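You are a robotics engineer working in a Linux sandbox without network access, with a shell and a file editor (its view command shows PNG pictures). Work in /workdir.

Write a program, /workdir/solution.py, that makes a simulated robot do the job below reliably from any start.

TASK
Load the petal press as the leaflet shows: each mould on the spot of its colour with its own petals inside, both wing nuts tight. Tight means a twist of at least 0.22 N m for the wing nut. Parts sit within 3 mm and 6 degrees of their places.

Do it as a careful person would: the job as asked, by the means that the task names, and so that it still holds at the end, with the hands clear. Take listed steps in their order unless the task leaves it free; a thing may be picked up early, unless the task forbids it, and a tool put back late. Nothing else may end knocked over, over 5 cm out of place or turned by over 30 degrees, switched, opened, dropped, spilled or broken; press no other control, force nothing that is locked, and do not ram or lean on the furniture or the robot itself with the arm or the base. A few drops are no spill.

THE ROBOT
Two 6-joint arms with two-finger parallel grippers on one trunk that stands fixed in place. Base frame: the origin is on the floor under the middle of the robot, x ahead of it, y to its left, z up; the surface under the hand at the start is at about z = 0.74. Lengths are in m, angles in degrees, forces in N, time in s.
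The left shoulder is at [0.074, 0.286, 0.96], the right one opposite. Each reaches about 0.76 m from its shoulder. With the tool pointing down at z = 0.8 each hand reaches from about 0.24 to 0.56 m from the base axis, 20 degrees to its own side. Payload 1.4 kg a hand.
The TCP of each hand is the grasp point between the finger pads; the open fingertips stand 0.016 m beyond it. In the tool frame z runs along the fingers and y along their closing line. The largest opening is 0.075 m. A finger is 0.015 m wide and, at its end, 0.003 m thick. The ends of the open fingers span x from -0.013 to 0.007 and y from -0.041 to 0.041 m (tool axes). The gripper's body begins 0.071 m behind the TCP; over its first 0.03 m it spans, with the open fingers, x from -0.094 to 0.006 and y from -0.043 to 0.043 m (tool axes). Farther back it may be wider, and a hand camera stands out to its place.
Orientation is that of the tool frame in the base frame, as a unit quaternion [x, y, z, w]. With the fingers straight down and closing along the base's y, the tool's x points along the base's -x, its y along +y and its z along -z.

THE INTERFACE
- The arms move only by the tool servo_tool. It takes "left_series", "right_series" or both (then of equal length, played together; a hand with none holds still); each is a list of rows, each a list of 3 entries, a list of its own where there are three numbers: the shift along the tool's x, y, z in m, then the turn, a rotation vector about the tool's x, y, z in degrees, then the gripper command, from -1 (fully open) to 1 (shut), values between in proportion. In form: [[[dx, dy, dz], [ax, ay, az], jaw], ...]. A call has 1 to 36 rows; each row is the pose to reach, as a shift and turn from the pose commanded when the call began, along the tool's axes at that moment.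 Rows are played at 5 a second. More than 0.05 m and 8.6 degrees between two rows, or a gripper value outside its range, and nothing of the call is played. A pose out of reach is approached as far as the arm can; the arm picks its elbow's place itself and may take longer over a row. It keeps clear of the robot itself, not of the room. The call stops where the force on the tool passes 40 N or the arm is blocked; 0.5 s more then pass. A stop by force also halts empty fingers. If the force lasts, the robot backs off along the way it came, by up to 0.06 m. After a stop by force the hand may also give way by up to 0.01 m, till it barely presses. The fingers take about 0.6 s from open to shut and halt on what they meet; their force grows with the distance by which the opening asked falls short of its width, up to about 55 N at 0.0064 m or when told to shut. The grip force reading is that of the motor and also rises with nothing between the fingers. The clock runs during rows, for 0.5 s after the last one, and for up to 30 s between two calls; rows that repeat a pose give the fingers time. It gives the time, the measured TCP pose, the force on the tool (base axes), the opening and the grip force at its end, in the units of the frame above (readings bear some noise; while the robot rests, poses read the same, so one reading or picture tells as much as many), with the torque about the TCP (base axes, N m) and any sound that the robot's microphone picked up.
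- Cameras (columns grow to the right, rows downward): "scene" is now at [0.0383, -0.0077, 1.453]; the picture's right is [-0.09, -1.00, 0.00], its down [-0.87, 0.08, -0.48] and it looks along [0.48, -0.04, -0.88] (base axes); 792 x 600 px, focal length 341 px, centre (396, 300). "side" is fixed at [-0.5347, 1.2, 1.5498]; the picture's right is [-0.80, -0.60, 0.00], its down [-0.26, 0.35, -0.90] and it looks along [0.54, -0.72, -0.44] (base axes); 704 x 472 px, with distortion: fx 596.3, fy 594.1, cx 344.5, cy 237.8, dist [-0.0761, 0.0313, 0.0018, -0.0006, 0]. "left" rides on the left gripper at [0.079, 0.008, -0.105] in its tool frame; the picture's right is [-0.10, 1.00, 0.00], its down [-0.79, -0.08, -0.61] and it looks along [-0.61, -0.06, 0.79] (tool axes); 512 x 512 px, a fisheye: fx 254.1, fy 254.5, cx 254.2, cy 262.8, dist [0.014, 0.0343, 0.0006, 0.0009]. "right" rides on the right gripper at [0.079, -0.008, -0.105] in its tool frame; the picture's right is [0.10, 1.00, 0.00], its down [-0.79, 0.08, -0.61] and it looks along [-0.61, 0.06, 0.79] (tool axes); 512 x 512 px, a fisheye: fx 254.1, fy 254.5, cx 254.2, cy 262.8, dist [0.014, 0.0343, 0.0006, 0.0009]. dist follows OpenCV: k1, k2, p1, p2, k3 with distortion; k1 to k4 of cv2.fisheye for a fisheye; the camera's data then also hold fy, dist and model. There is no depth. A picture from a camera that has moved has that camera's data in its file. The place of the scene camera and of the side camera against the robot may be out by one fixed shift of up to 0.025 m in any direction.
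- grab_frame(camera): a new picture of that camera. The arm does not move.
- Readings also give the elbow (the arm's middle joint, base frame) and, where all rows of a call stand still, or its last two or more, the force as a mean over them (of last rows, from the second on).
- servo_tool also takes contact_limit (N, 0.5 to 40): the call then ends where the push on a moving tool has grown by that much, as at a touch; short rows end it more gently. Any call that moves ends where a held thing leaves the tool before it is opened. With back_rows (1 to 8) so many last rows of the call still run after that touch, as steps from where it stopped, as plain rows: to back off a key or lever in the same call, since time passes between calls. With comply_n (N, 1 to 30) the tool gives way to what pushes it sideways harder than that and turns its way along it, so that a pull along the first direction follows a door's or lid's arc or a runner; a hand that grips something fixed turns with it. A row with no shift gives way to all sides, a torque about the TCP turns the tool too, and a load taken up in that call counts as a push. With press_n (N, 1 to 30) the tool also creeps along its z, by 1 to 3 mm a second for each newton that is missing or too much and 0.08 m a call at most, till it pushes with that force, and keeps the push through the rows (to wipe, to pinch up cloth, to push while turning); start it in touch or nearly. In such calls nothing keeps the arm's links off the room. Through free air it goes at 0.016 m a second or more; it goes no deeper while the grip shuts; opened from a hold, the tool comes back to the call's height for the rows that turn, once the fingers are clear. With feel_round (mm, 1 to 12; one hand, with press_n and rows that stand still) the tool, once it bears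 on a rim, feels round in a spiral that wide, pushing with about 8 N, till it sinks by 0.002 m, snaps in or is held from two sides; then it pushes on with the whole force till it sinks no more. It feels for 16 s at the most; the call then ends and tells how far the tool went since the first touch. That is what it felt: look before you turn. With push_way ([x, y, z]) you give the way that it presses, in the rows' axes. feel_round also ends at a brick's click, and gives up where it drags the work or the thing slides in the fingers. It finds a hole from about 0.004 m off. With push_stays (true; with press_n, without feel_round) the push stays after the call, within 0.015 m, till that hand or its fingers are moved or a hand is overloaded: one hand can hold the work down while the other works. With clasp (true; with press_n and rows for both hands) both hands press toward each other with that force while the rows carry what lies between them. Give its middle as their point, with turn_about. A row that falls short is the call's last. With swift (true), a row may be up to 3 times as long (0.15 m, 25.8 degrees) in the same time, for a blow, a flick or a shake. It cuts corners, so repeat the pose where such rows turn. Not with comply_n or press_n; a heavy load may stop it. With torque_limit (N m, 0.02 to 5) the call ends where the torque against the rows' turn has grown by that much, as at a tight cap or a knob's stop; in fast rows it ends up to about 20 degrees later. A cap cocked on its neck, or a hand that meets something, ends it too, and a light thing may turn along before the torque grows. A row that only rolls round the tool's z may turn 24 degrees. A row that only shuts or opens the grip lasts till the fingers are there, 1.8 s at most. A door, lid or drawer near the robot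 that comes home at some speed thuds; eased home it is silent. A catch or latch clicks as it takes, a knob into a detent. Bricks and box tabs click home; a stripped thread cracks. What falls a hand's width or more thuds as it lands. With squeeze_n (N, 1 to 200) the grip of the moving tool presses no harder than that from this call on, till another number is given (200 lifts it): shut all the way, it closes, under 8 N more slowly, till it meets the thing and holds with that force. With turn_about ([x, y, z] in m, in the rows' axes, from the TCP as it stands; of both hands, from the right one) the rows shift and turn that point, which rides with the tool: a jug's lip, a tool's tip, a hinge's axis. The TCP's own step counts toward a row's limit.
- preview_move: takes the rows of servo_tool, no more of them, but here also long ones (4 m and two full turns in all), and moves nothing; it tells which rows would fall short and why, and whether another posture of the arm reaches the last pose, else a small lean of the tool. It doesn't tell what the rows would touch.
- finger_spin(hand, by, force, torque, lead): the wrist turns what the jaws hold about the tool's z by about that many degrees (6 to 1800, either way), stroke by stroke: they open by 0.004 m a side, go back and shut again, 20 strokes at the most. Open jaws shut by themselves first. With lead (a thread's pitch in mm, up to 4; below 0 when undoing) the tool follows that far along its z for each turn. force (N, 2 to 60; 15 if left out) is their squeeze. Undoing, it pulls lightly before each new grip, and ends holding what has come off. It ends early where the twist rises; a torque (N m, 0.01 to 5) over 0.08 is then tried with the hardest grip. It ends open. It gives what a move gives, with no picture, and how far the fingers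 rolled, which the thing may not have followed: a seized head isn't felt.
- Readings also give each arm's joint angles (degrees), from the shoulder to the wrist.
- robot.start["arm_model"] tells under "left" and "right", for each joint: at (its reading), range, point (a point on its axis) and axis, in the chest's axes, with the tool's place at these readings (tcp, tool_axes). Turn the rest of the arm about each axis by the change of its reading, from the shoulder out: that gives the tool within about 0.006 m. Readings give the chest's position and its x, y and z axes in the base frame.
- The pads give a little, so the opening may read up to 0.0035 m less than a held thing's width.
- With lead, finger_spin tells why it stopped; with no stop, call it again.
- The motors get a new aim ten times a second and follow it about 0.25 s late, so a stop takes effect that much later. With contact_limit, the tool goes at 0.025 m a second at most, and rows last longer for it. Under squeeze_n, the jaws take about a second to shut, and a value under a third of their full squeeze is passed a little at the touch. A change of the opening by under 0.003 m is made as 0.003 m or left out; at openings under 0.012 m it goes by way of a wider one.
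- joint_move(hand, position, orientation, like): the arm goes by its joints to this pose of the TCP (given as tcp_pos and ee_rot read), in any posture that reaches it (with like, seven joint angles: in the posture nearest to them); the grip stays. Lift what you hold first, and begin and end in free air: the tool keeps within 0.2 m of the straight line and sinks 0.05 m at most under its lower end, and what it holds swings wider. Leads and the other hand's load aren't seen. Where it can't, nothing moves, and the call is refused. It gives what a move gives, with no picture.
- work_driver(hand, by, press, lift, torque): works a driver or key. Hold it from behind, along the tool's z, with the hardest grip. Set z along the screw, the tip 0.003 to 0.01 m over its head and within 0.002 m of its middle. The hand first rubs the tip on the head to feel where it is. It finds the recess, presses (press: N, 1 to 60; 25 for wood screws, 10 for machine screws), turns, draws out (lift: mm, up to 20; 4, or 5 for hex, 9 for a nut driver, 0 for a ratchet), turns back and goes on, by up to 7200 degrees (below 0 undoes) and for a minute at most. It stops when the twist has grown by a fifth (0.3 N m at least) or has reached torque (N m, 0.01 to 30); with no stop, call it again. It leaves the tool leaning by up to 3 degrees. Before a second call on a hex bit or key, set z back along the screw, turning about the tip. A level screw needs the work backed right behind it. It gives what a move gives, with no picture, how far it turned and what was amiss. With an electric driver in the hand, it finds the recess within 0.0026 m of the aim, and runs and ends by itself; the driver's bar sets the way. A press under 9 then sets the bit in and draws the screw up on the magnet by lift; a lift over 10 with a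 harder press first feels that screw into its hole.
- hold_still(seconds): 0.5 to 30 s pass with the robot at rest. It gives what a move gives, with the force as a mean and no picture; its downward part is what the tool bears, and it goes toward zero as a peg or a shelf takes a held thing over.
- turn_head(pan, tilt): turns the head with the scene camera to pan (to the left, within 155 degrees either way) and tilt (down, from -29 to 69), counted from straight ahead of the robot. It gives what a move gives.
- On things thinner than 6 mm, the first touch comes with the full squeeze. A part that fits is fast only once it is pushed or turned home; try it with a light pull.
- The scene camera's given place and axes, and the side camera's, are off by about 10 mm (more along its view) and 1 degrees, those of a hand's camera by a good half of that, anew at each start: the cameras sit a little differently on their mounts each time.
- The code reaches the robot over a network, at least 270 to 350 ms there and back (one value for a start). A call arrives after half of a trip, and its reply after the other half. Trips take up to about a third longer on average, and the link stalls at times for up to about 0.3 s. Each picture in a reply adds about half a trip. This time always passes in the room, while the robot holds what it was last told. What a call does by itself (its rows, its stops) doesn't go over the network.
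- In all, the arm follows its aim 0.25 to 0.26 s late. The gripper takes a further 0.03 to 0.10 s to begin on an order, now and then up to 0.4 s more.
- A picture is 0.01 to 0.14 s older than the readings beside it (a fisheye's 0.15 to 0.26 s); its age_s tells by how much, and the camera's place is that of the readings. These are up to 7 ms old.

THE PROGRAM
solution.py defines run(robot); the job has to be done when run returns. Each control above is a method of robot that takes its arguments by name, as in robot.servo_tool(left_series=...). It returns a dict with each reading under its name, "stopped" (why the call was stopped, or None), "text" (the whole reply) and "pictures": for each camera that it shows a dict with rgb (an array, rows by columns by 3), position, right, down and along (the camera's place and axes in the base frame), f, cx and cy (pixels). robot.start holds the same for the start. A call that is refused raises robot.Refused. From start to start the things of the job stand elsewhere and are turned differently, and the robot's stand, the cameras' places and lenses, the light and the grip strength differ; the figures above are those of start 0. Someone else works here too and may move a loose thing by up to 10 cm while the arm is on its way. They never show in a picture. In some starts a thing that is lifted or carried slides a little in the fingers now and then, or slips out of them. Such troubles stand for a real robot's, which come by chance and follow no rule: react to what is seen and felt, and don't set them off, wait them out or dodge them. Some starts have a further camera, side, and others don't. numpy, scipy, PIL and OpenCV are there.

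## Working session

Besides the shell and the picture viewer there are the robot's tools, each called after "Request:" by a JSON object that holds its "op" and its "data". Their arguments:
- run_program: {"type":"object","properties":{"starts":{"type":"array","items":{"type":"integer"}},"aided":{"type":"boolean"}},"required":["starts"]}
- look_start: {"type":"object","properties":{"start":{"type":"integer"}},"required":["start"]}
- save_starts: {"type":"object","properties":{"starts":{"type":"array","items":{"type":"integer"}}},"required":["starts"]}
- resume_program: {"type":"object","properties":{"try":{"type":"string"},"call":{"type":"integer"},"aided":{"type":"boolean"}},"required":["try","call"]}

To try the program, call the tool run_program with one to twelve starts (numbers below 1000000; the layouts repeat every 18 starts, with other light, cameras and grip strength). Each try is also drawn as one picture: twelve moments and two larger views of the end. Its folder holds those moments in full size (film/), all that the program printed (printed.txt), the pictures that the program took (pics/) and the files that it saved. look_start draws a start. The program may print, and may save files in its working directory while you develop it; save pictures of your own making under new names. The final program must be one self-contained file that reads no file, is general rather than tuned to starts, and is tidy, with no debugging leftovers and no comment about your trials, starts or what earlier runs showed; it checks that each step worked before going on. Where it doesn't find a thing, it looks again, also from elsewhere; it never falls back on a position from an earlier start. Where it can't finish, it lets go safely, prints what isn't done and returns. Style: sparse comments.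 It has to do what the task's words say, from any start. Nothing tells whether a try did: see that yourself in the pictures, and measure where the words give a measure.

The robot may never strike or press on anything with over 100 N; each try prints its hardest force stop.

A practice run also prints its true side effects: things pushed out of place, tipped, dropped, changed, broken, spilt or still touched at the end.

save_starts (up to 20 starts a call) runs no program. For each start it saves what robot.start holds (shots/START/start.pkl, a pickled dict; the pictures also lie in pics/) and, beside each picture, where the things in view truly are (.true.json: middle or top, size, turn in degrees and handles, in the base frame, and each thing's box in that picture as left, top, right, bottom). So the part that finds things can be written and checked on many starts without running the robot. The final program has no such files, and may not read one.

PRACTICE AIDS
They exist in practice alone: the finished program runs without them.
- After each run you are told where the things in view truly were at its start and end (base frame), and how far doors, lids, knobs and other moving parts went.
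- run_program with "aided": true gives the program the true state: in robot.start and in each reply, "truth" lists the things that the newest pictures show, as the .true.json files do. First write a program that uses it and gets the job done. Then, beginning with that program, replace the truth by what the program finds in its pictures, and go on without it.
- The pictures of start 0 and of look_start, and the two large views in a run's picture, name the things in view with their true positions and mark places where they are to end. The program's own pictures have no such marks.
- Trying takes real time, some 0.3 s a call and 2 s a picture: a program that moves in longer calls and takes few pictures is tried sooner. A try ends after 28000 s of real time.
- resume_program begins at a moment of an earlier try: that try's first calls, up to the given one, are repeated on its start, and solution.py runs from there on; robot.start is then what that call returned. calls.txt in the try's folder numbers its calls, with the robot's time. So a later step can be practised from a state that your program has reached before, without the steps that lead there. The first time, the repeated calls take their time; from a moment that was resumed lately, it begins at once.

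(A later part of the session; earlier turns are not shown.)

```bash
cd /workdir && grep -E "sleeve 2" runs/017_start48/notes.txt | awk '$1>200 && $1<250' | cut -c1-200 | head -12; grep -E "seek.*sleeve 2" runs/017_start48/notes.txt | sed 's/fallen /f/' | awk '$6>0.55' | cut -c1-100 | head -20; echo; for r in 020_start97:washer\ 2:198 019_start58:nut\ 2:558 019_start76:nut\ 2:642; do IFS=: read a b c <<< "$r"; echo $a $b; grep -E "seek.*$b" runs/$a/notes.txt | cut -c1-100 | head -5; done; grep -E "clamp bar" runs/020_start99/notes.txt | awk '$1>190 && $1<225' | cut -c1-200 | head
```

```text
203 t559 track right camera 0.76 missed: [('white lid', 38, 0.38), ('purple petal stack', 30, 0.23), ('sleeve 2', 16, 0.0)]
203 t559 track right camera 0.77 missed: [('white lid', 38, 0.38), ('sleeve 2', 16, 0.0)]
210 t574 track right camera 0.8 missed: [('white lid', 40, 0.41), ('sleeve 2', 17, 0.0)]
225 t622 track right camera 0.73 missed: [('clamp bar', 22, 0.0), ('sleeve 2', 15, 0.15)]
227 t626 track right camera 0.74 missed: [('sleeve 2', 15, 0.15)]
229 t631 track right camera 0.72 missed: [('sleeve 2', 14, 0.0)]
232 t636 track right camera 0.77 missed: [('sleeve 2', 15, 0.21)]
237 t656 track head camera 0.92 missed: [('sleeve 2', 12, 0.17)]
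237 t656 seek sleeve 2 0.5 (219.2 461.3 0.0 y0.0 t0.0)
241 t669 seek sleeve 2 0.29 (384.9 -341.6 62.4 y0.0 t0.0)
244 t676 seek sleeve 2 0.3 (368.2 -350.9 50.2 y0.0 t0.0)
247 t682 seek sleeve 2 0.3 (364.9 -352.2 48.5 y0.0 t0.0)
9 t26 seek sleeve 2 0.7 (547.0 -375.3 0.0 y0.0 t0.0)
511 t1393 seek sleeve 2 0.7 (546.0 -375.6 0.0 y0.0 t0.0)

020_start97 washer 2
4 t6 seek washer 2 0.72 (474.6 -489.7 0.0 y0.0 t0.0)
019_start58 nut 2
4 t7 seek nut 2 0.9 (428.2 -436.9 0.0 y-5.0 t0.0)
019_start76 nut 2
4 t6 seek nut 2 0.9 (436.7 -414.5 0.0 y-4.9 t0.0)
201 t566 track right camera 0.82 missed: [('clamp bar', 36, 0.0)]
201 t566 seek clamp bar 0.0 None
201 t566 seek fallen clamp bar 0.1 (345.1 -54.1 13.7 y64.9 t23.6)
203 t571 seek clamp bar 0.0 None
203 t571 seek fallen clamp bar 0.18 (435.2 152.3 21.0 y-109.5 t22.6)
205 t576 seek clamp bar 0.0 None
205 t576 seek fallen clamp bar 0.13 (342.2 -56.3 37.5 y68.8 t27.0)
209 t585 seek clamp bar 0.0 None
209 t585 seek fallen clamp bar 0.21 (454.8 154.1 14.2 y-109.9 t30.9)
214 t599 seek clamp bar 0.3 (312.9 -13.2 0.0 y106.8 t0.0)
```

```bash
cd /workdir; ls; wc -l src/*.py final.py solution.py; cmp final.py solution.py; cmp final_023.py solution.py
```

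```text
a.png
a1.png
a2.png
a3.png
an1.py
an10.py
an11.py
an12.py
an13.py
an14.py
an15.py
an16.py
an17.py
an18.py
an19.py
an2.py
an20.py
an21.py
an22.py
an23.py
an24.py
an25.py
an26.py
an27.py
an28.py
an29.py
an3.py
an30.py
an31.py
an32.py
an33.py
an34.py
an35.py
an36.py
an37.py
an38.py
an39.py
an4.py
an40.py
an41.py
an42.py
an43.py
an44.py
an45.py
an46.py
an47.py
an48.py
an49.py
an5.py
an50.py
an51.py
an52.py
an53.py
an54.py
an6.py
an60.py
an61.py
an62.py
an63.py
an64.py
an65.py
an66.py
an7.py
an70.py
an71.py
an72.py
an73.py
an74.py
an75.py
an8.py
an80.py
an81.py
an82.py
an83.py
an84.py
an85.py
an9.py
b.png
build.sh
c.png
cases_petal.pkl
cases_sleeve.pkl
dev.py
ed.py
ends.py
final.py
final_023.py
hollow.pkl
idx.py
jl.py
kinerr.pkl
last.ed
lay.py
layouts.pkl
leaf.py
lv.py
m1.png
m1.txt
m2.txt
mkfinal.py
mkprobe.py
mock.py
mockall.sh
mont.py
mounts.pkl
nt.sh
o1.txt
o2.txt
off.py
par.pkl
par0.pkl
parA.pkl
pics
raw.pkl
replay.pkl
replay.py
replay.txt
res.pkl
res0.pkl
resA.pkl
rest.pkl
rp.pkl
rp.py
runs
s72_0.pkl
s72_1.pkl
shots
sm.py
solution.py
src
src_009
src_010
src_012
src_015
src_017
src_019
src_020
src_023
src_old
start0
sumstarts.py
t1.py
t2.py
t3.py
t4.py
t5.py
   185 src/arm.py
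   243 src/bench.py
    38 src/cam.py
     2 src/devhead.py
    36 src/devtail.py
   222 src/find.py
   549 src/job.py
   177 src/kin.py
   108 src/parts.py
   308 src/plan.py
    45 src/probe1.py
    66 src/probe2.py
    34 src/probe3.py
    45 src/probe4.py
    97 src/shape.py
    19 src/snap.py
   225 src/view.py
   172 src/world.py
   108 src/x1.py
     5 src/x2.py
     6 src/x3.py
    23 src/x4.py
    37 src/x5.py
    12 src/x6.py
  2298 final.py
  2298 solution.py
  7358 total
```

```bash
cd /workdir; cat src/bench.py
```

```text
# ---------------------------------------------------------------- looking

class Bench:
    LEAFLET_SLOPE = 0.25

    def __init__(self, robot):
        self.robot, self.world = robot, World()
        self.arms = [Arm(self.world, robot, name) for name in ("left", "right")]
        self.arms[1].other, self.arms[0].other = self.arms
        self.head = Body(self.world, "head camera")
        self.parts = []
        self.base = self.add("base", "base", base_shape(), "slate")
        self.lids = [self.add(c + " lid", "lid", lid_shape(c), c) for c in PAIRS]
        self.lowers = [self.add(c + " lower mould", "lower", lower_shape(c), c) for c in PAIRS]
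        self.bar = self.add("clamp bar", "bar", bar_shape(), "beech")
        self.petals = [self.add(c + " petal stack", "petal", petal_shape(c), c) for c in PAIRS.values()]
        self.sleeves, self.washers, self.nuts = (
            [self.add("%s %d" % (kind, i), kind, shape, paint) for i in (1, 2)] for kind, shape, paint in (
                ("sleeve", ring_shape(8.85, HEIGHT["sleeve"], "black", 4.55).done(), "black"),
                ("washer", ring_shape(11.6, HEIGHT["washer"], "steel").done(), "steel"),
                ("nut", nut_shape(), "brass")))
        self.board = Body(self.world, "petal board", "board", board_shape())
        self.table = self.whole_table = self.from_edge = self.from_tall = self.wall = self.mapped = None
        self.changed = False

    def add(self, name, kind, shape, paint):
        self.parts.append(Body(self.world, name, kind, shape, paint))
        return self.parts[-1]

    def picture(self, camera):
        return View(self.robot.grab_frame(camera=camera)["pictures"][camera])

    # ------------------------------------------------------------ the table

    def map_table(self, top):
        _, label, stats, _ = cv2.connectedComponentsWithStats(opened(top.like("wood") > 0.6, 4 * MM).astype(np.uint8))
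        wood = label == 1 + stats[1:, cv2.CC_STAT_AREA].argmax()
        table = distance_from(distance_from(wood | top.covered(solids([self.base]))) > 0.065) > 0.063
        across = top.points[0, :, 1] - self.base.pose()[1, 3]
        self.table = table & (abs(across) < 0.59)
        ends = np.where(wood, top.points[..., 0], 0).max(0)
        back, slope = min((np.percentile((ends - s * across)[abs(across) < 0.6], 85), s) for s in span(0.2, 0.005))
        self.wall = np.array([-1, slope, 0, back - slope * self.base.pose()[1, 3]])

    def map_clutter(self, top):
        """Finds what is not bare table, and the feet of the leaflets that stand on it."""
        clutter = (top.like("wood") < 0.5) & (distance_from(top.covered(solids([*self.parts, self.board]))) > 6 * MM)
        self.from_edge = distance_from(opened(clutter, 4 * MM))
        pale = (top.hue[2] > math.log(110)) & (top.hue[0] < 0.2) & (top.hue[1] < 0.3)
        ahead = top.points[..., 0] > self.base.pose()[0, 3] - 0.1
        foot = (~np.maximum.accumulate(opened(clutter & pale, 8 * MM) & ahead)).sum(0)
        foot = maximum_filter1d(minimum_filter1d(foot, 25), 25)
        flank = minimum_filter1d(maximum_filter1d(abs(np.roll(foot, 3) - np.roll(foot, -3)), 21), 23) > 5
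        tall = (np.arange(CELLS[0])[:, None] >= foot) & ~flank
        self.from_tall = distance_from(tall) - np.cumsum(tall, 0) * CELL
        self.whole_table = np.maximum.accumulate(self.table) & ~tall & (top.points @ self.wall[:3] + self.wall[3] > 0)

    def on_map(self, P):
        """Where these points would be if the head camera had truly been where its first picture said."""
        P = apply(self.mapped @ inv(self.head.pose()), P * (1, 1, 0) + TABLE * UP) - self.mapped[:3, 3]
        return self.mapped[:3, 3] + P * (TABLE - self.mapped[2, 3]) / P[..., 2:]

    def from_leaflets(self, P):
        mapped = self.on_map(P)
        mapped[..., 0] += 3 * MM - self.LEAFLET_SLOPE * (P[..., 2] - TABLE)
        return self.from_tall[cell_of(mapped)]

    def behind_leaflet(self, view, body):
        return self.from_leaflets(np.linspace(view.pose[:3, 3], body.pose()[:3, 3], 40)[8:]).min() < 5 * MM

    def place_board(self):
        stacks = [(b.pose(), x) for b, x in zip(self.petals, (-26, 78, -78, 26)) if b.known]
        if len(stacks) > 1:
            way, centre = np.polyfit([x * MM for _, x in stacks], [T[:2, 3] for T, _ in stacks], 1)
            self.board.put(flat(*centre, TABLE, math.atan2(way[1], way[0])), sigmas(1.5, 0.05, 0.05, 1))

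    def doubt_head(self):
        """All that the head has found shares the error of the head camera's place."""
        eye, own = self.head.pose()[:3, 3], self.head.link()[:, self.head.at]
        F = np.zeros((len(self.world.P), 6))
        F[self.head.at] = np.eye(6)
        for b in (*self.parts, self.board):
            if b.known:
                T = b.pose()
                shift, sight = lever(own, eye, T[:3, 3])[:3], T[:3, 3] - eye
                F[b.at[:3]] = T[:3, :3].T @ (shift - np.outer(sight / sight[2], shift[2]))
                F[b.at[5]] = own[5]
        self.world.P += F * sigmas(14, 18, 0.9, 0.9) ** 2 @ F.T
        self.mapped = self.head.pose()

    # ------------------------------------------------------------ finding parts

    def seek(self, top, body, least, screens=()):
        """Searches the free table and on top of things near the part's last place; failing that, it has fallen."""
        others = [b for b in self.parts if b is not body and b.parent is not body]
        things = solids(others) + [(shape, node.pose()) for shape, node in screens]
        near = norm(top.points - top.moved(body.pose()[:3, 3], top.level)) < (0.06 if body.seat is None else 0)
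        area = (near | ~top.covered(things)) & ~top.covered(solids(b for b in others if b.shape is body.shape))
        table = self.whole_table if screens else self.table
        if body is not self.base:
            area &= table
        racked = top.covered(solids([self.board])) | (body.kind == "petal" and not self.board.known)
        floors = {TABLE: area & ~racked, TABLE + (PEDESTAL if body.kind == "petal" else BOARD) * MM: area & racked}
        score, T = likeliest(f for z, part in floors.items() for f in top.find(body, part, things, z))
        note("seek", body.name, round(score, 2), None if T is None else show(T))
        if score < (0.88 if screens else least) and self.mapped is not None and not body.known:
            area = table & ~top.covered(solids(b for b in others if b.paint == body.paint))
            free = likeliest(top.find_fallen(body, area, things))
            note("seek fallen", body.name, round(free.score, 2), None if free.pose is None else show(free.pose))
            if free.score > max(score + 0.03, 0.64):
                confirms = score > least and tilt_of(free.pose) < 7 * DEG and norm((free.pose - T)[:3, 3]) < 7 * MM
                score, T = free.score, T if confirms else free.pose
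        if score < least:
            return False
        loose = 0.05 if T[2, 3] in floors else 3
        body.put(T, sigmas(2.5, loose, 1.6 * loose, body.yaw_doubt(3.5)))
        body.sure, body.seen = body.fallen(), 0
        return True

    def explore(self):
        """Maps the table and the kit from the head's first picture."""
        view = self.picture("scene")
        top, ground = Top(view), Top(view, TABLE)
        if not self.seek(top, self.base, 0.55):
            return False
        self.head.put(view.pose, sigmas(0.01, 0.01, 0.001, 0.001))
        self.map_table(ground)
        for b in self.parts[1:]:
            self.seek(top, b, LEAST.get(b.kind, 0.55))
        self.track(view, self.head)
        self.place_board()
        self.map_clutter(ground)
        self.doubt_head()
        return True

    def seek_press(self, view):
        """Searches for the press, with all that it carries, ever farther from its last place."""
        base, last, P, least = self.base, self.base.local, self.world.P.copy(), max(self.base.support, 0.5)
        load = [b for b in self.parts if base in (b, b.parent)]
        self.world.loosen(base.at, sigmas(40, 0, 0, 10))
        for x, y, yaw in sorted(grid(*[range(-2, 3)] * 3), key=norm):
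            base.local = last @ flat(0.12 * x, 0.1 * y, 0, 25 * DEG * yaw)
            match = Match(self.world, view, self.head, load)
            match.search(load, 4)
            if match.fit(load, 3, (4, 3, 2, 1.4, 1, 0.8)) > 0.55 and base.support > least:
                self.world.absorb(match.x, match.P)
                break
        else:
            base.local, self.world.P = last, P
        note("seek press", x, y, yaw, show(base.local))
        self.track(view, self.head)

    def survey(self):
        """Looks with the head for all that is lost or has moved; the arms have to be out of the way."""
        view = self.picture("scene")
        self.track(view, self.head)
        if self.base.support < 0.6:
            self.seek_press(view)
        top, self.changed = Top(view), self.base.gone()
        if self.changed:
            raise Trouble("the press is not to be seen")
        for b in self.parts[1:]:
            if b.missed() and (b.parent is None or (b.seen >= 30 and b.support < 0.15)):
                b.forget()
        for b in sorted(self.parts[1:], key=lambda b: b.known):
            if not b.known or b.missed():
                self.seek(top, b, 0.72 if b.known else LEAST.get(b.kind, 0.55))

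    # ------------------------------------------------------------ following parts

    def track(self, view, camera, fingers=(), screens=(), held=None):
        """Updates the world from one picture and tells whether the picture agreed with it."""
        eye = camera.pose()[:3, 3]
        for b in self.parts:
            b.seen = 0
        scale = {b: view.lens.f[0] / norm(b.pose()[:3, 3] - eye) for b in self.parts if b.known}
        bodies = [b for b in scale if camera is self.head or scale[b] > 550]
        fixed = [b for b in bodies if b is not held]
        match = Match(self.world, view, camera, bodies, screens)
        if fingers:
            match.search(fingers, 3)
        if fixed:
            match.search(fixed, 8)
            match.fit([*fixed, *fingers], 7, (4, 3, 2.5, 2, 1.6, 1.3))
        for b in bodies:
            doubt = np.sqrt(self.world.P[b.at, b.at]) * np.repeat((1, b.shape.radius), 3)
            view.pose, hand = camera.pose(match.x), [(shape, node.pose(match.x)) for shape, node in screens]
            if not b.sure and scale[b] > 900 and in_view(view, b.shape, b.pose(match.x), hand) > 0.9:
                others = [(o.shape, o.pose(match.x)) for o in bodies if o is not b]
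                fit, T = best_turn(view, b, b.pose(match.x), others + hand)
                if fit > 0.55:
                    b.local = b.local @ twist(match.x[b.at]) @ inv(b.pose(match.x)) @ T @ inv(twist(match.x[b.at]))
                    b.sure = scale[b] > 1300
            elif doubt.max() * scale[b] > 1:
                match.search([b], 3, rounds=3)
        agreed = match.fit([*bodies, *fingers], 2 if self.mapped is None else 4)
        if any(b.missed() for b in bodies):
            agreed = match.fit([b for b in (*bodies, *fingers) if not b.missed()])
        note("track", camera.name, round(agreed, 2), "missed:", [(b.name, int(b.seen), round(float(b.support), 2)) for b in bodies if b.missed()])
        self.world.absorb(match.x, match.P)
        view.pose = camera.pose()
        for b in fixed:
            if b.seat is None:
                self.world.loosen(b.at, sigmas(0.08, 0.005, 0.005, 0.003 / b.shape.radius))
        return agreed > 0.5

    def follow(self, view, arm):
        return self.track(view, arm.camera, [] if arm.holding else arm.fingers, arm.screens, arm.holding)

    def look(self, arm, wanted=None):
        """Takes a picture with a hand, and notes what has been moved."""
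        view = self.picture(arm.name)
        self.follow(view, arm)
        if self.base.seen > 150 and self.base.support < 0.5:
            self.world.loosen(self.base.at, sigmas(5, 0, 0, 3))
            self.follow(view, arm)
        gone = [b for b in self.parts if b is not arm.holding
                and (b.missed() if b is wanted else b.gone() and not self.behind_leaflet(view, b))]
        for b in gone:
            if b.seat is None and b is not self.base:
                b.forget()
        if not all(b.known for b in self.parts):
            top = Top(view)
            gone = set(gone) - {b for b in self.parts if not b.known and self.seek(top, b, 0.66, arm.screens)}
        self.changed |= bool(gone)
        return view

    def confirm(self, view, arm, body, T, sigma, least):
        """Takes a part as lying at T on the press if the picture supports that well enough."""
        before = body.local, body.parent, body.known, self.world.P.copy()
        body.put(T, sigma, self.base)
        match = Match(self.world, view, arm.camera, [b for b in self.parts if b.known], arm.screens)
        match.search([body], 3)
        match.fit([body], 3)
        note("confirm", body.name, body.support, least, match.x[body.at] / sigma)
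        if body.support > least and norm(match.x[body.at] / sigma) < 6:
            self.world.absorb(match.x, match.P)
            body.sure = True
            return True
        body.local, body.parent, body.known, self.world.P = before
        return False
```

```bash
cd /workdir; sed -n 1,290p src/job.py
```

```text
# ---------------------------------------------------------------- the job

SQUEEZE = {"petal": 6, "lower": 40, "lid": 40}
# How far a part is aimed below where it engages, and how far it has to sink then to count as entered, in mm.
PECKS = {"lower": [(7, 2.3)], "lid": [(8, 4.2)], "nut": [(7, 3.8)]}
DEEP_PECKS = [(10, 4.5), (18, 12)]
# Where a hand looks from: its distance beside the press, height, heading and opening.
FIRST_TOUR = [(0.15, 0.92, 0.0, 0.075), (0.25, 0.88, 0.9, 0.0), (0.12, 0.87, -1.3, 0.04)]
SEARCH_TOUR = [(0.2, 0.95, 0.3, 0.075), (0.4, 0.95, -0.2, 0.075), (0.3, 0.95, 1.2, 0.075), (0.1, 0.95, -1.2, 0.075)]


class Job:
    PATIENCE = 14

    def __init__(self, robot):
        self.robot, self.bench = robot, Bench(robot)
        b = self.bench
        self.base, self.world = b.base, b.world
        self.stages = [b.lowers, b.petals, b.lids, b.sleeves, [b.bar], b.washers, b.nuts]
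        self.beds = dict(zip(b.petals + b.lids, b.lowers * 2))
        self.screwed, self.tight, self.failures = set(), set(), []

    # ------------------------------------------------------------ where things belong

    def free_seats(self, body, stage):
        """The places for a part, in the axes of the press."""
        if body.kind in ("lower", "petal", "lid"):
            xs = [PITCH * (stage.index(body) - 1.5)]
        else:
            xs = [0] if body.kind == "bar" else [-STUD, STUD]
        seats = [flat(x * MM, HOLLOW.get(body.paint, 0) * MM, (PLATE + SEAT[body.kind]) * MM) for x in xs]
        return [T for T in seats if all(b.seat is None or abs(b.seat - T)[0, 3] > 0.01 for b in stage)]

    def site(self, body, seat):
        """A seat in the room's axes; petals and lids go by their lower mould, which has some play in its pocket."""
        lower = self.beds.get(body)
        if lower is None or lower.seat is None:
            return self.base.pose() @ seat
        return lower.pose() @ inv(lower.seat) @ seat

    def offset(self, body, seat):
        return untwist(inv(self.site(body, seat)) @ body.pose())

    def height(self, body, seat):
        """The highest point of a part's foot over its seat."""
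        foot = body.shape.corners[body.shape.corners[:, 2] == 0] * 0.8 * (body.kind in ("lower", "lid", "bar"))
        return apply(twist(self.offset(body, seat)), foot)[:, 2].max()

    # ------------------------------------------------------------ moving about

    def park(self, arm):
        if not arm.parked:
            arm.play(route(self.bench, arm, arm.pose(q=arm.ready)) + [arm.rest])
            arm.parked = True

    def go(self, arm, T, opening=None):
        self.park(arm.other)
        if opening is not None:
            arm.opening = min(opening, arm.WIDE)
        arm.settle(route(self.bench, arm, T))

    def clearance(self, arm, body, T, width, spares):
        """The opening that keeps the fingers farthest from both the part and its neighbours, and that distance."""
        openings = np.minimum(width + 2 * spares, arm.WIDE)
        gaps = Room(self.bench, [body]).hand(arm, np.array([raised(T, 3 * MM)] * len(spares)), openings)
        best = (np.minimum(gaps, spares) + 0.05 * spares).argmax()
        return openings[best], gaps[best]

    # ------------------------------------------------------------ taking a part

    def sight(self, arm, body, edge_on=False):
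        """Makes sure that a part still lies as planned; seen edge on, less of its outline has to show."""
        planned = body.pose()
        self.bench.look(arm, None if edge_on else body)
        change = min((untwist(inv(planned) @ T) for T in twins(body, body.pose())), key=lambda x: abs(x[5]))
        lost = not body.known or (body.missed() and not edge_on)
        if lost or norm(change[:3]) > 8 * MM or norm(change[3:]) > 9 * DEG:
            raise Trouble(body.name + " is not as it was")
        body.move(planned @ twist(change))

    def approach(self, arm, body, grip):
        self.park(arm.other)
        arm.anchor(arm.goal)
        T = body.pose() @ grip.pose
        over = apply(body.pose(), body.shape.corners)[:, 2].max() - apply(T, TIPS)[:, 2].min() + 6 * MM
        self.go(arm, raised(T, max(0.035, over + 0.009)), grip.width + 0.03)
        self.sight(arm, body)
        T = body.pose() @ grip.pose
        opening, gap = self.clearance(arm, body, T, grip.width, np.arange(3, 11) * MM)
        if gap < -1.5 * MM or (self.bench.changed and not all(b.known for b in self.bench.parts)):
            raise Trouble("things have moved near " + body.name)
        arm.opening = opening
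        arm.settle([arm.near(raised(T, over), 0.0)])

    def reach_round(self, arm, body, grip, slack):
        """Lowers the open fingers round a part and tells how far they are off."""
        aim = np.zeros(6)
        for attempt in range(4):
            arm.glide(body.pose() @ grip.pose @ twist(aim), 3 * MM)
            self.sight(arm, body, grip.lean > 40 * DEG)
            off = untwist(inv(arm.pose()) @ body.pose() @ grip.pose)
            note("pick", body.name, "off", off[:3] / MM, off[3:] / DEG, "support", round(body.support, 2))
            if (abs(off) < sigmas(2, 1.2, 2.5, 2.5) * (slack + attempt ** 2 / 6)).all():
                return off
            aim += 0.5 * np.clip(off, -sigmas(4, 3, 3, 3), sigmas(4, 3, 3, 3))
            arm.rise(6 * MM)
        raise Trouble("the fingers do not get round " + body.name)

    def grasp(self, arm, body, grip):
        off = self.reach_round(arm, body, grip, 1.25 if body.fallen() else 1)
        arm.jaws(0.0, squeeze_n=SQUEEZE.get(body.kind, 200))
        note("width", arm.width / MM, grip.width / MM, arm.reply[arm.name + "_grip_force"])
        if not grip.narrowest - 4.5 * MM < arm.width < grip.width + (6 if grip.rough else 2.5) * MM:
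            body.sure = False
            self.world.loosen(body.at, sigmas(3, 0, 0, 3))
            raise Trouble("the grip on %s failed" % body.name)
        return off

    def gripped(self, arm, body, grip, off):
        """The closing fingers centre a part and square it up, as far as friction lets them."""
        off[[1, 3] + [5] * (body.kind not in ("petal", "nut"))] = 0
        squared = np.clip((grip.width - arm.width - MM) / (grip.width - grip.narrowest + 1e-6), 0, 1)
        G = grip.pose @ twist(squared * untwist(inv(grip.pose) @ grip.square))
        body.move(raised(arm.pose() @ twist(off) @ inv(G), 0.4 * MM))
        self.world.loosen(body.at, sigmas(0.9, 0.3, 0.7, 2 * (body.kind not in ROUND)) * (3.5 if grip.rough else 1))

    def taken(self, arm, body):
        arm.holding = body
        self.bench.look(arm)
        body.hang(arm)

    def pick(self, move):
        arm, body = move.arm, move.body
        body.move(move.start)
        self.world.loosen(body.at, sigmas(1, 0, 0, 0))
        self.approach(arm, body, move.grip)
        self.gripped(arm, body, move.grip, self.grasp(arm, body, move.grip))
        self.taken(arm, body)
        note("took", body.name, body.local[:3, 3] / MM, round(body.support, 2))
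        arm.rise(0.02)

    def watch(self, arm):
        """Looks at the held part, which may have sagged in the fingers."""
        body, (x, y, _) = arm.holding, arm.pose()[:3, :3].T
        if arm.width < 8 * MM:
            raise Trouble(body.name + " has slipped out")
        pads = apply(arm.pose(), (0, 0, 12 * MM))
        body.doubt([MM * UP, 0.15 * MM * x, 0.1 * MM * y], [1.2 * DEG * y, 0.2 * DEG * x, 0.3 * DEG * UP], pads)
        view = self.bench.look(arm)
        if body.support < 0.5:
            note("regain", body.support)
            before, support = (body.local, self.world.P.copy()), body.support
            body.doubt([3 * MM * UP, 1.5 * MM * x], [5 * DEG * y, 2 * DEG * UP], pads)
            self.bench.follow(view, arm)
            if support > 0.25 and body.support < support + 0.08:
                body.local, self.world.P = before

    # ------------------------------------------------------------ fitting a part

    def carried(self, body, seat, height):
        """The tool's pose that holds a part over a seat."""
        return raised(self.site(body, seat), height) @ inv(body.local)

    def landing(self, arm, body, seat):
        """Where a held part has come down. A petal stack's distance from the camera follows from the rim's height."""
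        off = self.offset(body, seat)
        if body.kind == "petal":
            entry, sight = ENTRY["petal"] * MM, unit(apply(inv(body.pose()), arm.camera.pose()[:3, 3]))
            off[:3] -= sight / max(sight[2], 0.3) * (off[2] - np.clip(off[2], entry - 1.5 * MM, entry))
        return off

    def offer(self, arm, stack, seat, aim, attempt):
        """Brings a petal stack onto the rim of its hollow, from where it drops in when let go."""
        arm.glide(self.carried(stack, aim, (ENTRY["petal"] - 2.5) * MM), 2 * MM)
        self.watch(arm)
        off = self.landing(arm, stack, seat)
        note("PECK", stack.name, attempt, "slid", off[:3] / MM, off[3:] / DEG, stack.local[:3, 3] / MM)
        return norm(off[:2]) < (1.6 + 0.25 * attempt) * MM and abs(off[5]) < 2.5 * DEG

    def peck(self, arm, body, seat, aim):
        entry = ENTRY[body.kind] * MM
        for depth, enough in PECKS.get(body.kind, DEEP_PECKS):
            arm.press(self.carried(body, aim, entry - depth * MM), 2 * MM, 1.5)
            self.watch(arm)
            off, sunk = self.offset(body, seat), entry - self.height(body, seat) > enough * MM
            note("PECK", body.name, (entry - self.height(body, seat)) / MM, off[:3] / MM, off[3:] / DEG, round(body.support, 2), body.local[:3, 3] / MM)
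            if not sunk or norm(off[:2]) > 4 * MM:
                return False
        return body.kind != "nut" or self.start_thread(arm, body, seat)

    def insert(self, arm, body, seat):
        """Comes down on the place again and again, a little aside each time, until the part goes in."""
        entry, learnt = ENTRY[body.kind] * MM, np.zeros(6)
        self.go(arm, self.carried(body, seat, entry + 14 * MM))
        self.watch(arm)
        note("held", body.name, self.offset(body, seat)[:3] / MM, round(body.support, 2), body.local[:3, 3] / MM)
        for attempt in range(10):
            tips = apply(inv(body.local), TIPS)[:, 2].min()
            if self.base.gone() or body.gone() or (attempt > 1 and tips < (TIP_HEIGHT[body.kind] - 4.5) * MM):
                break
            reach, way = 0.6 * MM * math.sqrt(max(0, attempt - 1)) * (body.kind != "petal"), 2.4 * attempt
            aside = np.array([reach * math.cos(way), reach * math.sin(way), 0, 0, 0, 0])
            aim = seat @ twist(aside + learnt)
            arm.settle([arm.near(self.carried(body, aim, entry + 7 * MM), 0.0)])
            if not attempt:
                self.watch(arm)
            if self.offer(arm, body, seat, aim, attempt) if body.kind == "petal" else self.peck(arm, body, seat, aim):
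                return
            learnt += np.clip(aside - self.landing(arm, body, seat), -sigmas(2, 0, 0, 1), sigmas(2, 0, 0, 1)) / 3.5
            self.world.loosen(self.base.at, sigmas(0.4, 0, 0, 0.15))
            arm.rise(max(entry + 5 * MM - self.offset(body, seat)[2], 4 * MM))
        raise Trouble(body.name + " does not go in")

    def release(self, arm, parent):
        body, arm.holding = arm.holding, None
        body.hang(parent)
        arm.jaws(self.clearance(arm, body, arm.pose(), arm.width, np.array([2, 3, 4.5, 6]) * MM)[0])

    def set_down(self, arm, body, T):
        self.go(arm, raised(T, 0.04) @ inv(body.local))
        self.watch(arm)
        arm.settle([arm.near(raised(T, 0.01) @ inv(body.local), 0.0)])
        arm.press(raised(T, -1.5 * MM) @ inv(body.local), 3 * MM, 1.0)
        self.release(arm, None)
        if tilt_of(T) < 45 * DEG:
            level = flat(*body.pose()[:2, 3], apply(T, body.shape.corners)[:, 2].min(), yaw_of(body.pose()))
            body.put(level, sigmas(2, 0.05, 0.05, body.yaw_doubt(2)))
        else:
            self.world.loosen(body.at, sigmas(2, 2, 4, body.yaw_doubt(2)))
        arm.rise(0.03)
        self.bench.look(arm, body)

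    def take_back(self, arm, body, seat, T):
        """Lifts a part that has not gone in straight off the press and lays it down where it came from."""
        if arm.width > 8 * MM:
            if norm(self.offset(body, seat)[:2]) < 8 * MM:
                arm.settle([arm.near(self.carried(body, seat, (ENTRY[body.kind] + 14) * MM), 0.0)])
            self.set_down(arm, body, T)

    def fit(self, arm, body, seat):
        if body.kind not in ("petal", "nut") and self.height(body, seat) > MM:
            arm.press(self.carried(body, seat, -1.5 * MM), 4 * MM, 1.0)
        note("down", self.offset(body, seat)[:3] / MM)
        self.release(arm, self.base)
        if body.kind == "petal":
            return Bedding(self, arm, body, seat).work()
        self.world.loosen(body.at, sigmas(0.6, 1.5, 1.5, body.yaw_doubt(1)))
        arm.rise(0.03)
        self.verify(arm, body, seat)

    def verify(self, arm, body, seat):
        """What has gone down a stud is caught there; anything else has to look as good on its seat as off it."""
        if body.kind == "nut":
            seat = seat @ twist(self.offset(body, seat) * (0, 0, 1, 0, 0, 1))
        view = self.bench.picture(arm.name)
        self.bench.follow(view, arm)
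        free = body.support
        note("free", self.offset(body, seat) / sigmas(1, 1, 1, 1))
        sigma = sigmas(0.5, 1.5 if body.kind == "nut" else 0.5, 0.3, body.yaw_doubt(1.5 if body.kind == "nut" else 0.7))
        least = min(0.25, free - 0.12) if body.kind in (*ROUND, "nut") else max(0.45, free - 0.12)
        if self.bench.confirm(view, arm, body, self.site(body, seat), sigma, least):
            body.seat = seat
        note("RESULT", body.name, True, body.seat is not None, self.offset(body, seat)[:3] / MM, "support", free, body.support)
        if body.seat is None:
            body.sure = free > 0.6
            self.world.loosen(body.at, sigmas(1, 2, 3, body.yaw_doubt(1)))
            raise Trouble(body.name + " is not seated")

    def place(self, move):
        arm, body, seat = move.arm, move.body, inv(self.base.pose()) @ move.end
        self.pick(move)
        if not move.final:
            return self.set_down(arm, body, move.end)
        try:
            self.insert(arm, body, seat)
        except Exception:
            if body not in self.screwed:
                self.take_back(arm, body, seat, move.start)
                raise
        self.screwed.discard(body)
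        self.fit(arm, body, seat)

    # ------------------------------------------------------------ the wing nuts

    def start_thread(self, arm, nut, seat):
        """Turns the nut under a light push and tries it with a pull; if it gives, it is turned free again."""
        T, axis, before = arm.pose(), nut.pose()[:3, 3], self.height(nut, seat)
        turn = [arm.near(turned(T, axis, -a * DEG), 0.0) for a in range(-10, 61, 5)]
```

```bash
cd /workdir; sed -n 290,560p src/job.py
```

```text
        turn = [arm.near(turned(T, axis, -a * DEG), 0.0) for a in range(-10, 61, 5)]
        self.screwed.add(nut)
        arm.play([q + arm.strain(q, axis, 3) for q in arm.led(turn[3:])])
        arm.play([arm.q - arm.bias + arm.strain(arm.q, axis, -force) for force in (0, 2, 4, 5, 5)])
        self.watch(arm)
        note("THREAD", before / MM, self.height(nut, seat) / MM)
        held = self.height(nut, seat) < np.clip(before + 1.8 * MM, 9 * MM, 10.5 * MM)
        if held and norm(self.offset(nut, seat)[:2]) < 4 * MM:
            return True
        arm.play([q + arm.strain(q, axis, -1) for q in arm.led(turn[::-1])])
        self.screwed.remove(nut)
        return False

    # ------------------------------------------------------------ the whole job

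    def recover(self):
        """Lets go and lifts the hands clear."""
        for arm in self.bench.arms:
            if arm.parked:
                continue
            body = arm.holding
            if body and arm.width > 8 * MM:
                self.release(arm, None)
                self.world.loosen(body.at, sigmas(3, 4, 4, body.yaw_doubt(2)))
            elif body:
                body.forget()
                arm.holding = None
            elif arm.opening == 0 and arm.width > 3 * MM:
                arm.jaws(arm.width + 0.012)
            if arm.pose()[2, 3] < TABLE + 0.1:
                arm.rise(0.03)
            if arm.opening < 0.03:
                arm.jaws(0.05)
            self.bench.look(arm, body)

    def look_round(self, arm, stops):
        side, (x, y, _) = arm.chain.side, self.base.pose()[:3, 3]
        for dy, z, yaw, opening in stops:
            R = rot_axis(1, -10 * DEG) @ rot_axis(2, yaw * side) @ DOWN
            self.go(arm, pose(R, (x - 0.07, y + dy * side + 0.04, z)), opening)
            self.bench.look(arm)
            yield

    def search(self, wanted):
        """Looks with the head, and then with the hands, until these parts are found."""
        for arm in self.bench.arms:
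            self.park(arm)
        self.bench.survey()
        for arm in self.bench.arms[::-1]:
            tour = self.look_round(arm, SEARCH_TOUR)
            while not all(b.known for b in wanted) and next(tour, True) is None:
                pass

    def prepare(self):
        """Finds the parts with the head, and learns each arm's errors from a few pictures."""
        for arm in self.bench.arms:
            arm.parked = arm.anchor(arm.rest)
            self.park(arm)
        for pan, tilt in ((0, 58), (-12, 52), (12, 64)):
            self.robot.turn_head(pan=pan, tilt=tilt)
            if self.bench.explore():
                break
        else:
            raise Trouble("the press is not to be seen")
        for arm in self.bench.arms[::-1]:
            list(self.look_round(arm, FIRST_TOUR))

    def next_move(self, stage, todo):
        moves = [Planner(self.bench, b, self.failures).plan(self.base.pose() @ seat) for b in todo if b.known
                 for seat in self.free_seats(b, stage)]
        moves = [m for m in moves if m.cost < np.inf]
        if not moves:
            self.bench.changed = True
            raise Trouble("found no way to fit " + ", ".join(b.name for b in todo))
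        move = min(moves, key=lambda m: 0.3 * m.cost + m.arm.parked - 3 * m.grip.cost * m.final
                   - 600 * apply(m.start, m.body.shape.middle)[2])
        note("PLAN", move.body.name, move.arm.name, round(move.grip.lean / DEG), move.grip.width / MM, round(move.cost, 1), move.final, show(move.start), show(move.end))
        return move

    def undone(self):
        return ([b.name + " is not fitted" for stage in self.stages for b in stage if b.seat is None]
                + [nut.name + " is not tight" for nut in self.bench.nuts if nut not in self.tight])

    def step(self):
        if self.bench.mapped is None:
            return self.prepare()
        for stage in self.stages:
            todo = [b for b in stage if b.seat is None]
            if todo and (self.bench.changed or not all(b.known for b in todo)):
                self.search(todo)
            if todo:
                self.failures.append(self.next_move(stage, todo))
                self.place(self.failures[-1])
                return self.failures.pop()
        if self.bench.changed:
            self.search([])
        nut = next(nut for nut in self.bench.nuts[::-1] if nut not in self.tight)
        Tightening(self, nut).work()
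        self.tight.add(nut)

    def work(self):
        fewest, idle, upset = np.inf, 0, False
        while self.undone() and idle < self.PATIENCE:
            try:
                if upset:
                    self.recover()
                upset = False
                self.step()
            except Exception as trouble:
                print(trouble)
                upset = True
            idle = 0 if len(self.undone()) < fewest else idle + 1
            fewest = min(fewest, len(self.undone()))
        try:
            if upset:
                self.recover()
            self.search([])
        except Exception as trouble:
            print(trouble)
        print("Not done: " + "; ".join(self.undone()) if self.undone() else "The press is loaded and tight.")


class Bedding:
    """Checks that a petal stack lies down in its hollow, and nudges it off the rim with the shut fingers if not."""

    def __init__(self, job, arm, stack, seat):
        self.job, self.arm, self.stack, self.seat = job, arm, stack, seat

    def stance(self, spots, turn, way=(0, 0)):
        """Poses of the fingertips just over these spots of the mould, best about so far round from the present
        heading, and with their flat side facing along the way."""
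        arm, top = self.arm, raised(self.job.site(self.stack, self.seat), (ENTRY["petal"] + 0.8) * MM)
        planner = Planner(self.job.bench, self.stack, holds=[(k * math.pi / 8, 0) for k in range(16)])
        poses = top @ pose(p=at(spots, 0))
        apart = norm(rotvec((inv(arm.pose()) @ top @ planner.G)[:, :3, :3]))
        costs = planner.costs(arm, poses).max(0) + (6 if turn else 0.3) * (apart - turn) ** 2
        costs -= 1.5 * abs(planner.G[:, :2, 1] @ way) ** 2
        if costs.min() == np.inf:
            raise Trouble("found no way to bed " + self.stack.name)
        note("stance", apart[costs.argmin()] / DEG, planner.leans[costs.argmin()] / DEG, planner.G[costs.argmin(), :2, 0] @ way, costs.min())
        return poses @ planner.G[costs.argmin()]

    def inspect(self):
        """One picture cannot tell a shift from a lift, so the stack is seen from two sides."""
        job, stack = self.job, self.stack
        stack.put(raised(job.site(stack, self.seat), MM), sigmas(1.5, 1.5, 3, 2.5), job.base)
        job.bench.follow(job.bench.picture(self.arm.name), self.arm)
        support = stack.support
        job.go(self.arm, raised(self.stance([(0, 0)], 75 * DEG)[0], 0.025), 0.0)
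        job.bench.look(self.arm, stack)
        off = job.offset(stack, self.seat)
        note("INSPECT", stack.name, support, stack.support, off[:3] / MM, off[3:] / DEG)
        level = off[2] / MM + norm(off[3:5]) / (3 * DEG) < 1.6
        return stack.known and min(support, stack.support) > 0.5 and level and (abs(off) < sigmas(2.5, 2, 4, 4)).all()

    def nudge(self, again):
        arm, off, outline = self.arm, self.job.offset(self.stack, self.seat), PETALS[self.stack.paint] * MM
        ways = np.array([(1, 0), (-1, 0), (0, 1), (0, -1)])
        need = ways @ (off[:2] / (1.5 * MM) + np.array([-off[4], off[3]]) / (4 * DEG)) * (1, 1, 1, 1.5)
        k = (need / (1 + 2 * again)).argmax()
        again[k] += 1
        way, reach = ways[k], outline @ ways[k]
        edge = outline[reach == reach.max()].mean(0)
        start, end = self.stance([edge + way * (14 * MM + max(way @ off[:2], 0)), edge - way * 1.5 * MM], 0, way)
        self.job.go(arm, raised(start, 0.02), 0.0)
        arm.glide(start, 4 * MM)
        arm.glide(end, 3 * MM, start=start)
        note("nudged", way, (arm.pose() - end)[:3, 3] / MM)
        arm.glide(start, start=end)
        self.job.go(arm, raised(end, 0.025))

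    def work(self):
        stack, again = self.stack, np.zeros(4)
        self.arm.rise(0.025)
        while not self.inspect():
            off = self.job.offset(stack, self.seat)
            if not stack.known or again.sum() > 4 or (abs(off) > sigmas(8, 8, 25, 14)).any():
                level = self.job.site(stack, self.seat) @ flat(*off[:2], ENTRY["petal"] * MM, off[5])
                if stack.known:
                    stack.put(level, sigmas(1.5, 0.2, 0.2, 3), self.job.base)
                raise Trouble(stack.name + " is not seated")
            self.nudge(again)
        stack.seat = self.seat


class Tightening:
    """Runs a wing nut down its stud, stroke by stroke. The wrist's torque reading includes its own friction."""
    LIGHT_SQUEEZE, BEARING, TIGHT = 22, 0.12, 0.6
    OPEN = 0.055

    def __init__(self, job, nut):
        self.job, self.nut = job, nut
        self.arm, self.lean, self.low, self.high = Planner(job.bench, nut, holds=[(0, 50)]).sweep()
        note("WRENCH", self.arm.name, self.lean / DEG, self.low / DEG, self.high / DEG)

    def heading(self, T):
        middle = (self.low + self.high) / 2
        return middle + wrap(yaw_of(T @ pose(DOWN)) - middle)

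    def grip(self):
        """The grip on the hub that leaves the longest stroke; the wings may pass askew between the fingers."""
        wings, behind = yaw_of(self.nut.pose()), max(25 * DEG, 185 * DEG - (self.high - self.low))
        ahead = (self.high + behind - wings) % math.pi - behind
        return Grip(self.nut, self.lean, self.high - max(ahead - 10 * DEG, 0) - wings, HUB)

    def swing(self, T, end, step=8 * DEG):
        """Joint poses that are T turned about the stud, from the present heading to another."""
        start, axis = self.heading(self.arm.pose()), self.nut.pose()[:3, 3]
        headings = np.linspace(start, end, int(abs(end - start) / step) + 2)[1:]
        return [self.arm.near(turned(T, axis, a - self.heading(T)), 0.0) for a in headings]

    def stroke(self):
        """Turns the nut lightly till it bears, then in small firm steps, and tells whether it is tight."""
        arm, T, torques = self.arm, self.arm.pose(), [0.0]
        try:
            arm.play(arm.led(self.swing(T, self.low)), torque_limit=self.BEARING)
        except Trouble:
            note("LIMIT", (self.heading(T) - self.heading(arm.pose())) / DEG, arm.reply[arm.name + "_moment"])
            for q in self.swing(T, self.low, 2.5 * DEG):
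                arm.play(arm.led([q]), squeeze_n=200)
                torques.append(arm.reply[arm.name + "_moment"][2])
                note("twist", (self.heading(T) - self.heading(arm.pose())) / DEG, (arm.goal + arm.bias - arm.q) / DEG, arm.reply[arm.name + "_moment"], arm.reply[arm.name + "_wrist_force"], arm.width / MM)
                if np.mean(torques[-2:]) > self.TIGHT:
                    return True
        return False

    def advance(self, angle):
        """Moves the nut's model along the thread and checks it against a picture."""
        nut, world = self.nut, self.job.world
        z = max(nut.local[2, 3] - LEAD * MM * angle / (2 * math.pi), (PLATE + SEAT["nut"]) * MM)
        nut.local = nut.seat = flat(*nut.seat[:2, 3], z, yaw_of(nut.local) - angle)
        nut.sure = False
        world.reset(nut.at, sigmas(0.2, 0.5, 0.1, 5))
        world.loosen(self.job.base.at, sigmas(1, 0, 0, 1))
        self.job.bench.look(self.arm)
        note("TWISTED", angle / DEG, show(nut.local), "slip", wrap(yaw_of(nut.local) - yaw_of(nut.seat), math.pi) / DEG, nut.support, show(self.job.base.pose()))

    def work(self):
        arm, nut = self.arm, self.nut
        self.job.go(arm, raised(nut.pose() @ self.grip().pose, 0.03), self.OPEN)
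        self.advance(0.0)
        for _ in range(50):
            grip = self.grip()
            T = raised(nut.pose() @ grip.pose, 5 * MM)
            arm.settle(self.swing(T, self.heading(T)))
            self.job.reach_round(arm, nut, grip, 1.6)
            arm.jaws(0.0, squeeze_n=self.LIGHT_SQUEEZE)
            note("width", arm.width / MM)
            tight = self.stroke()
            arm.jaws(self.OPEN)
            self.advance(self.heading(T) - self.heading(arm.pose()))
            if tight:
                break
        arm.rise(0.035)
        if not tight or nut.local[2, 3] > (PLATE + SEAT["nut"] + 3) * MM:
            raise Trouble(nut.name + " does not run down its thread")


def run(robot):
    Job(robot).work()
```

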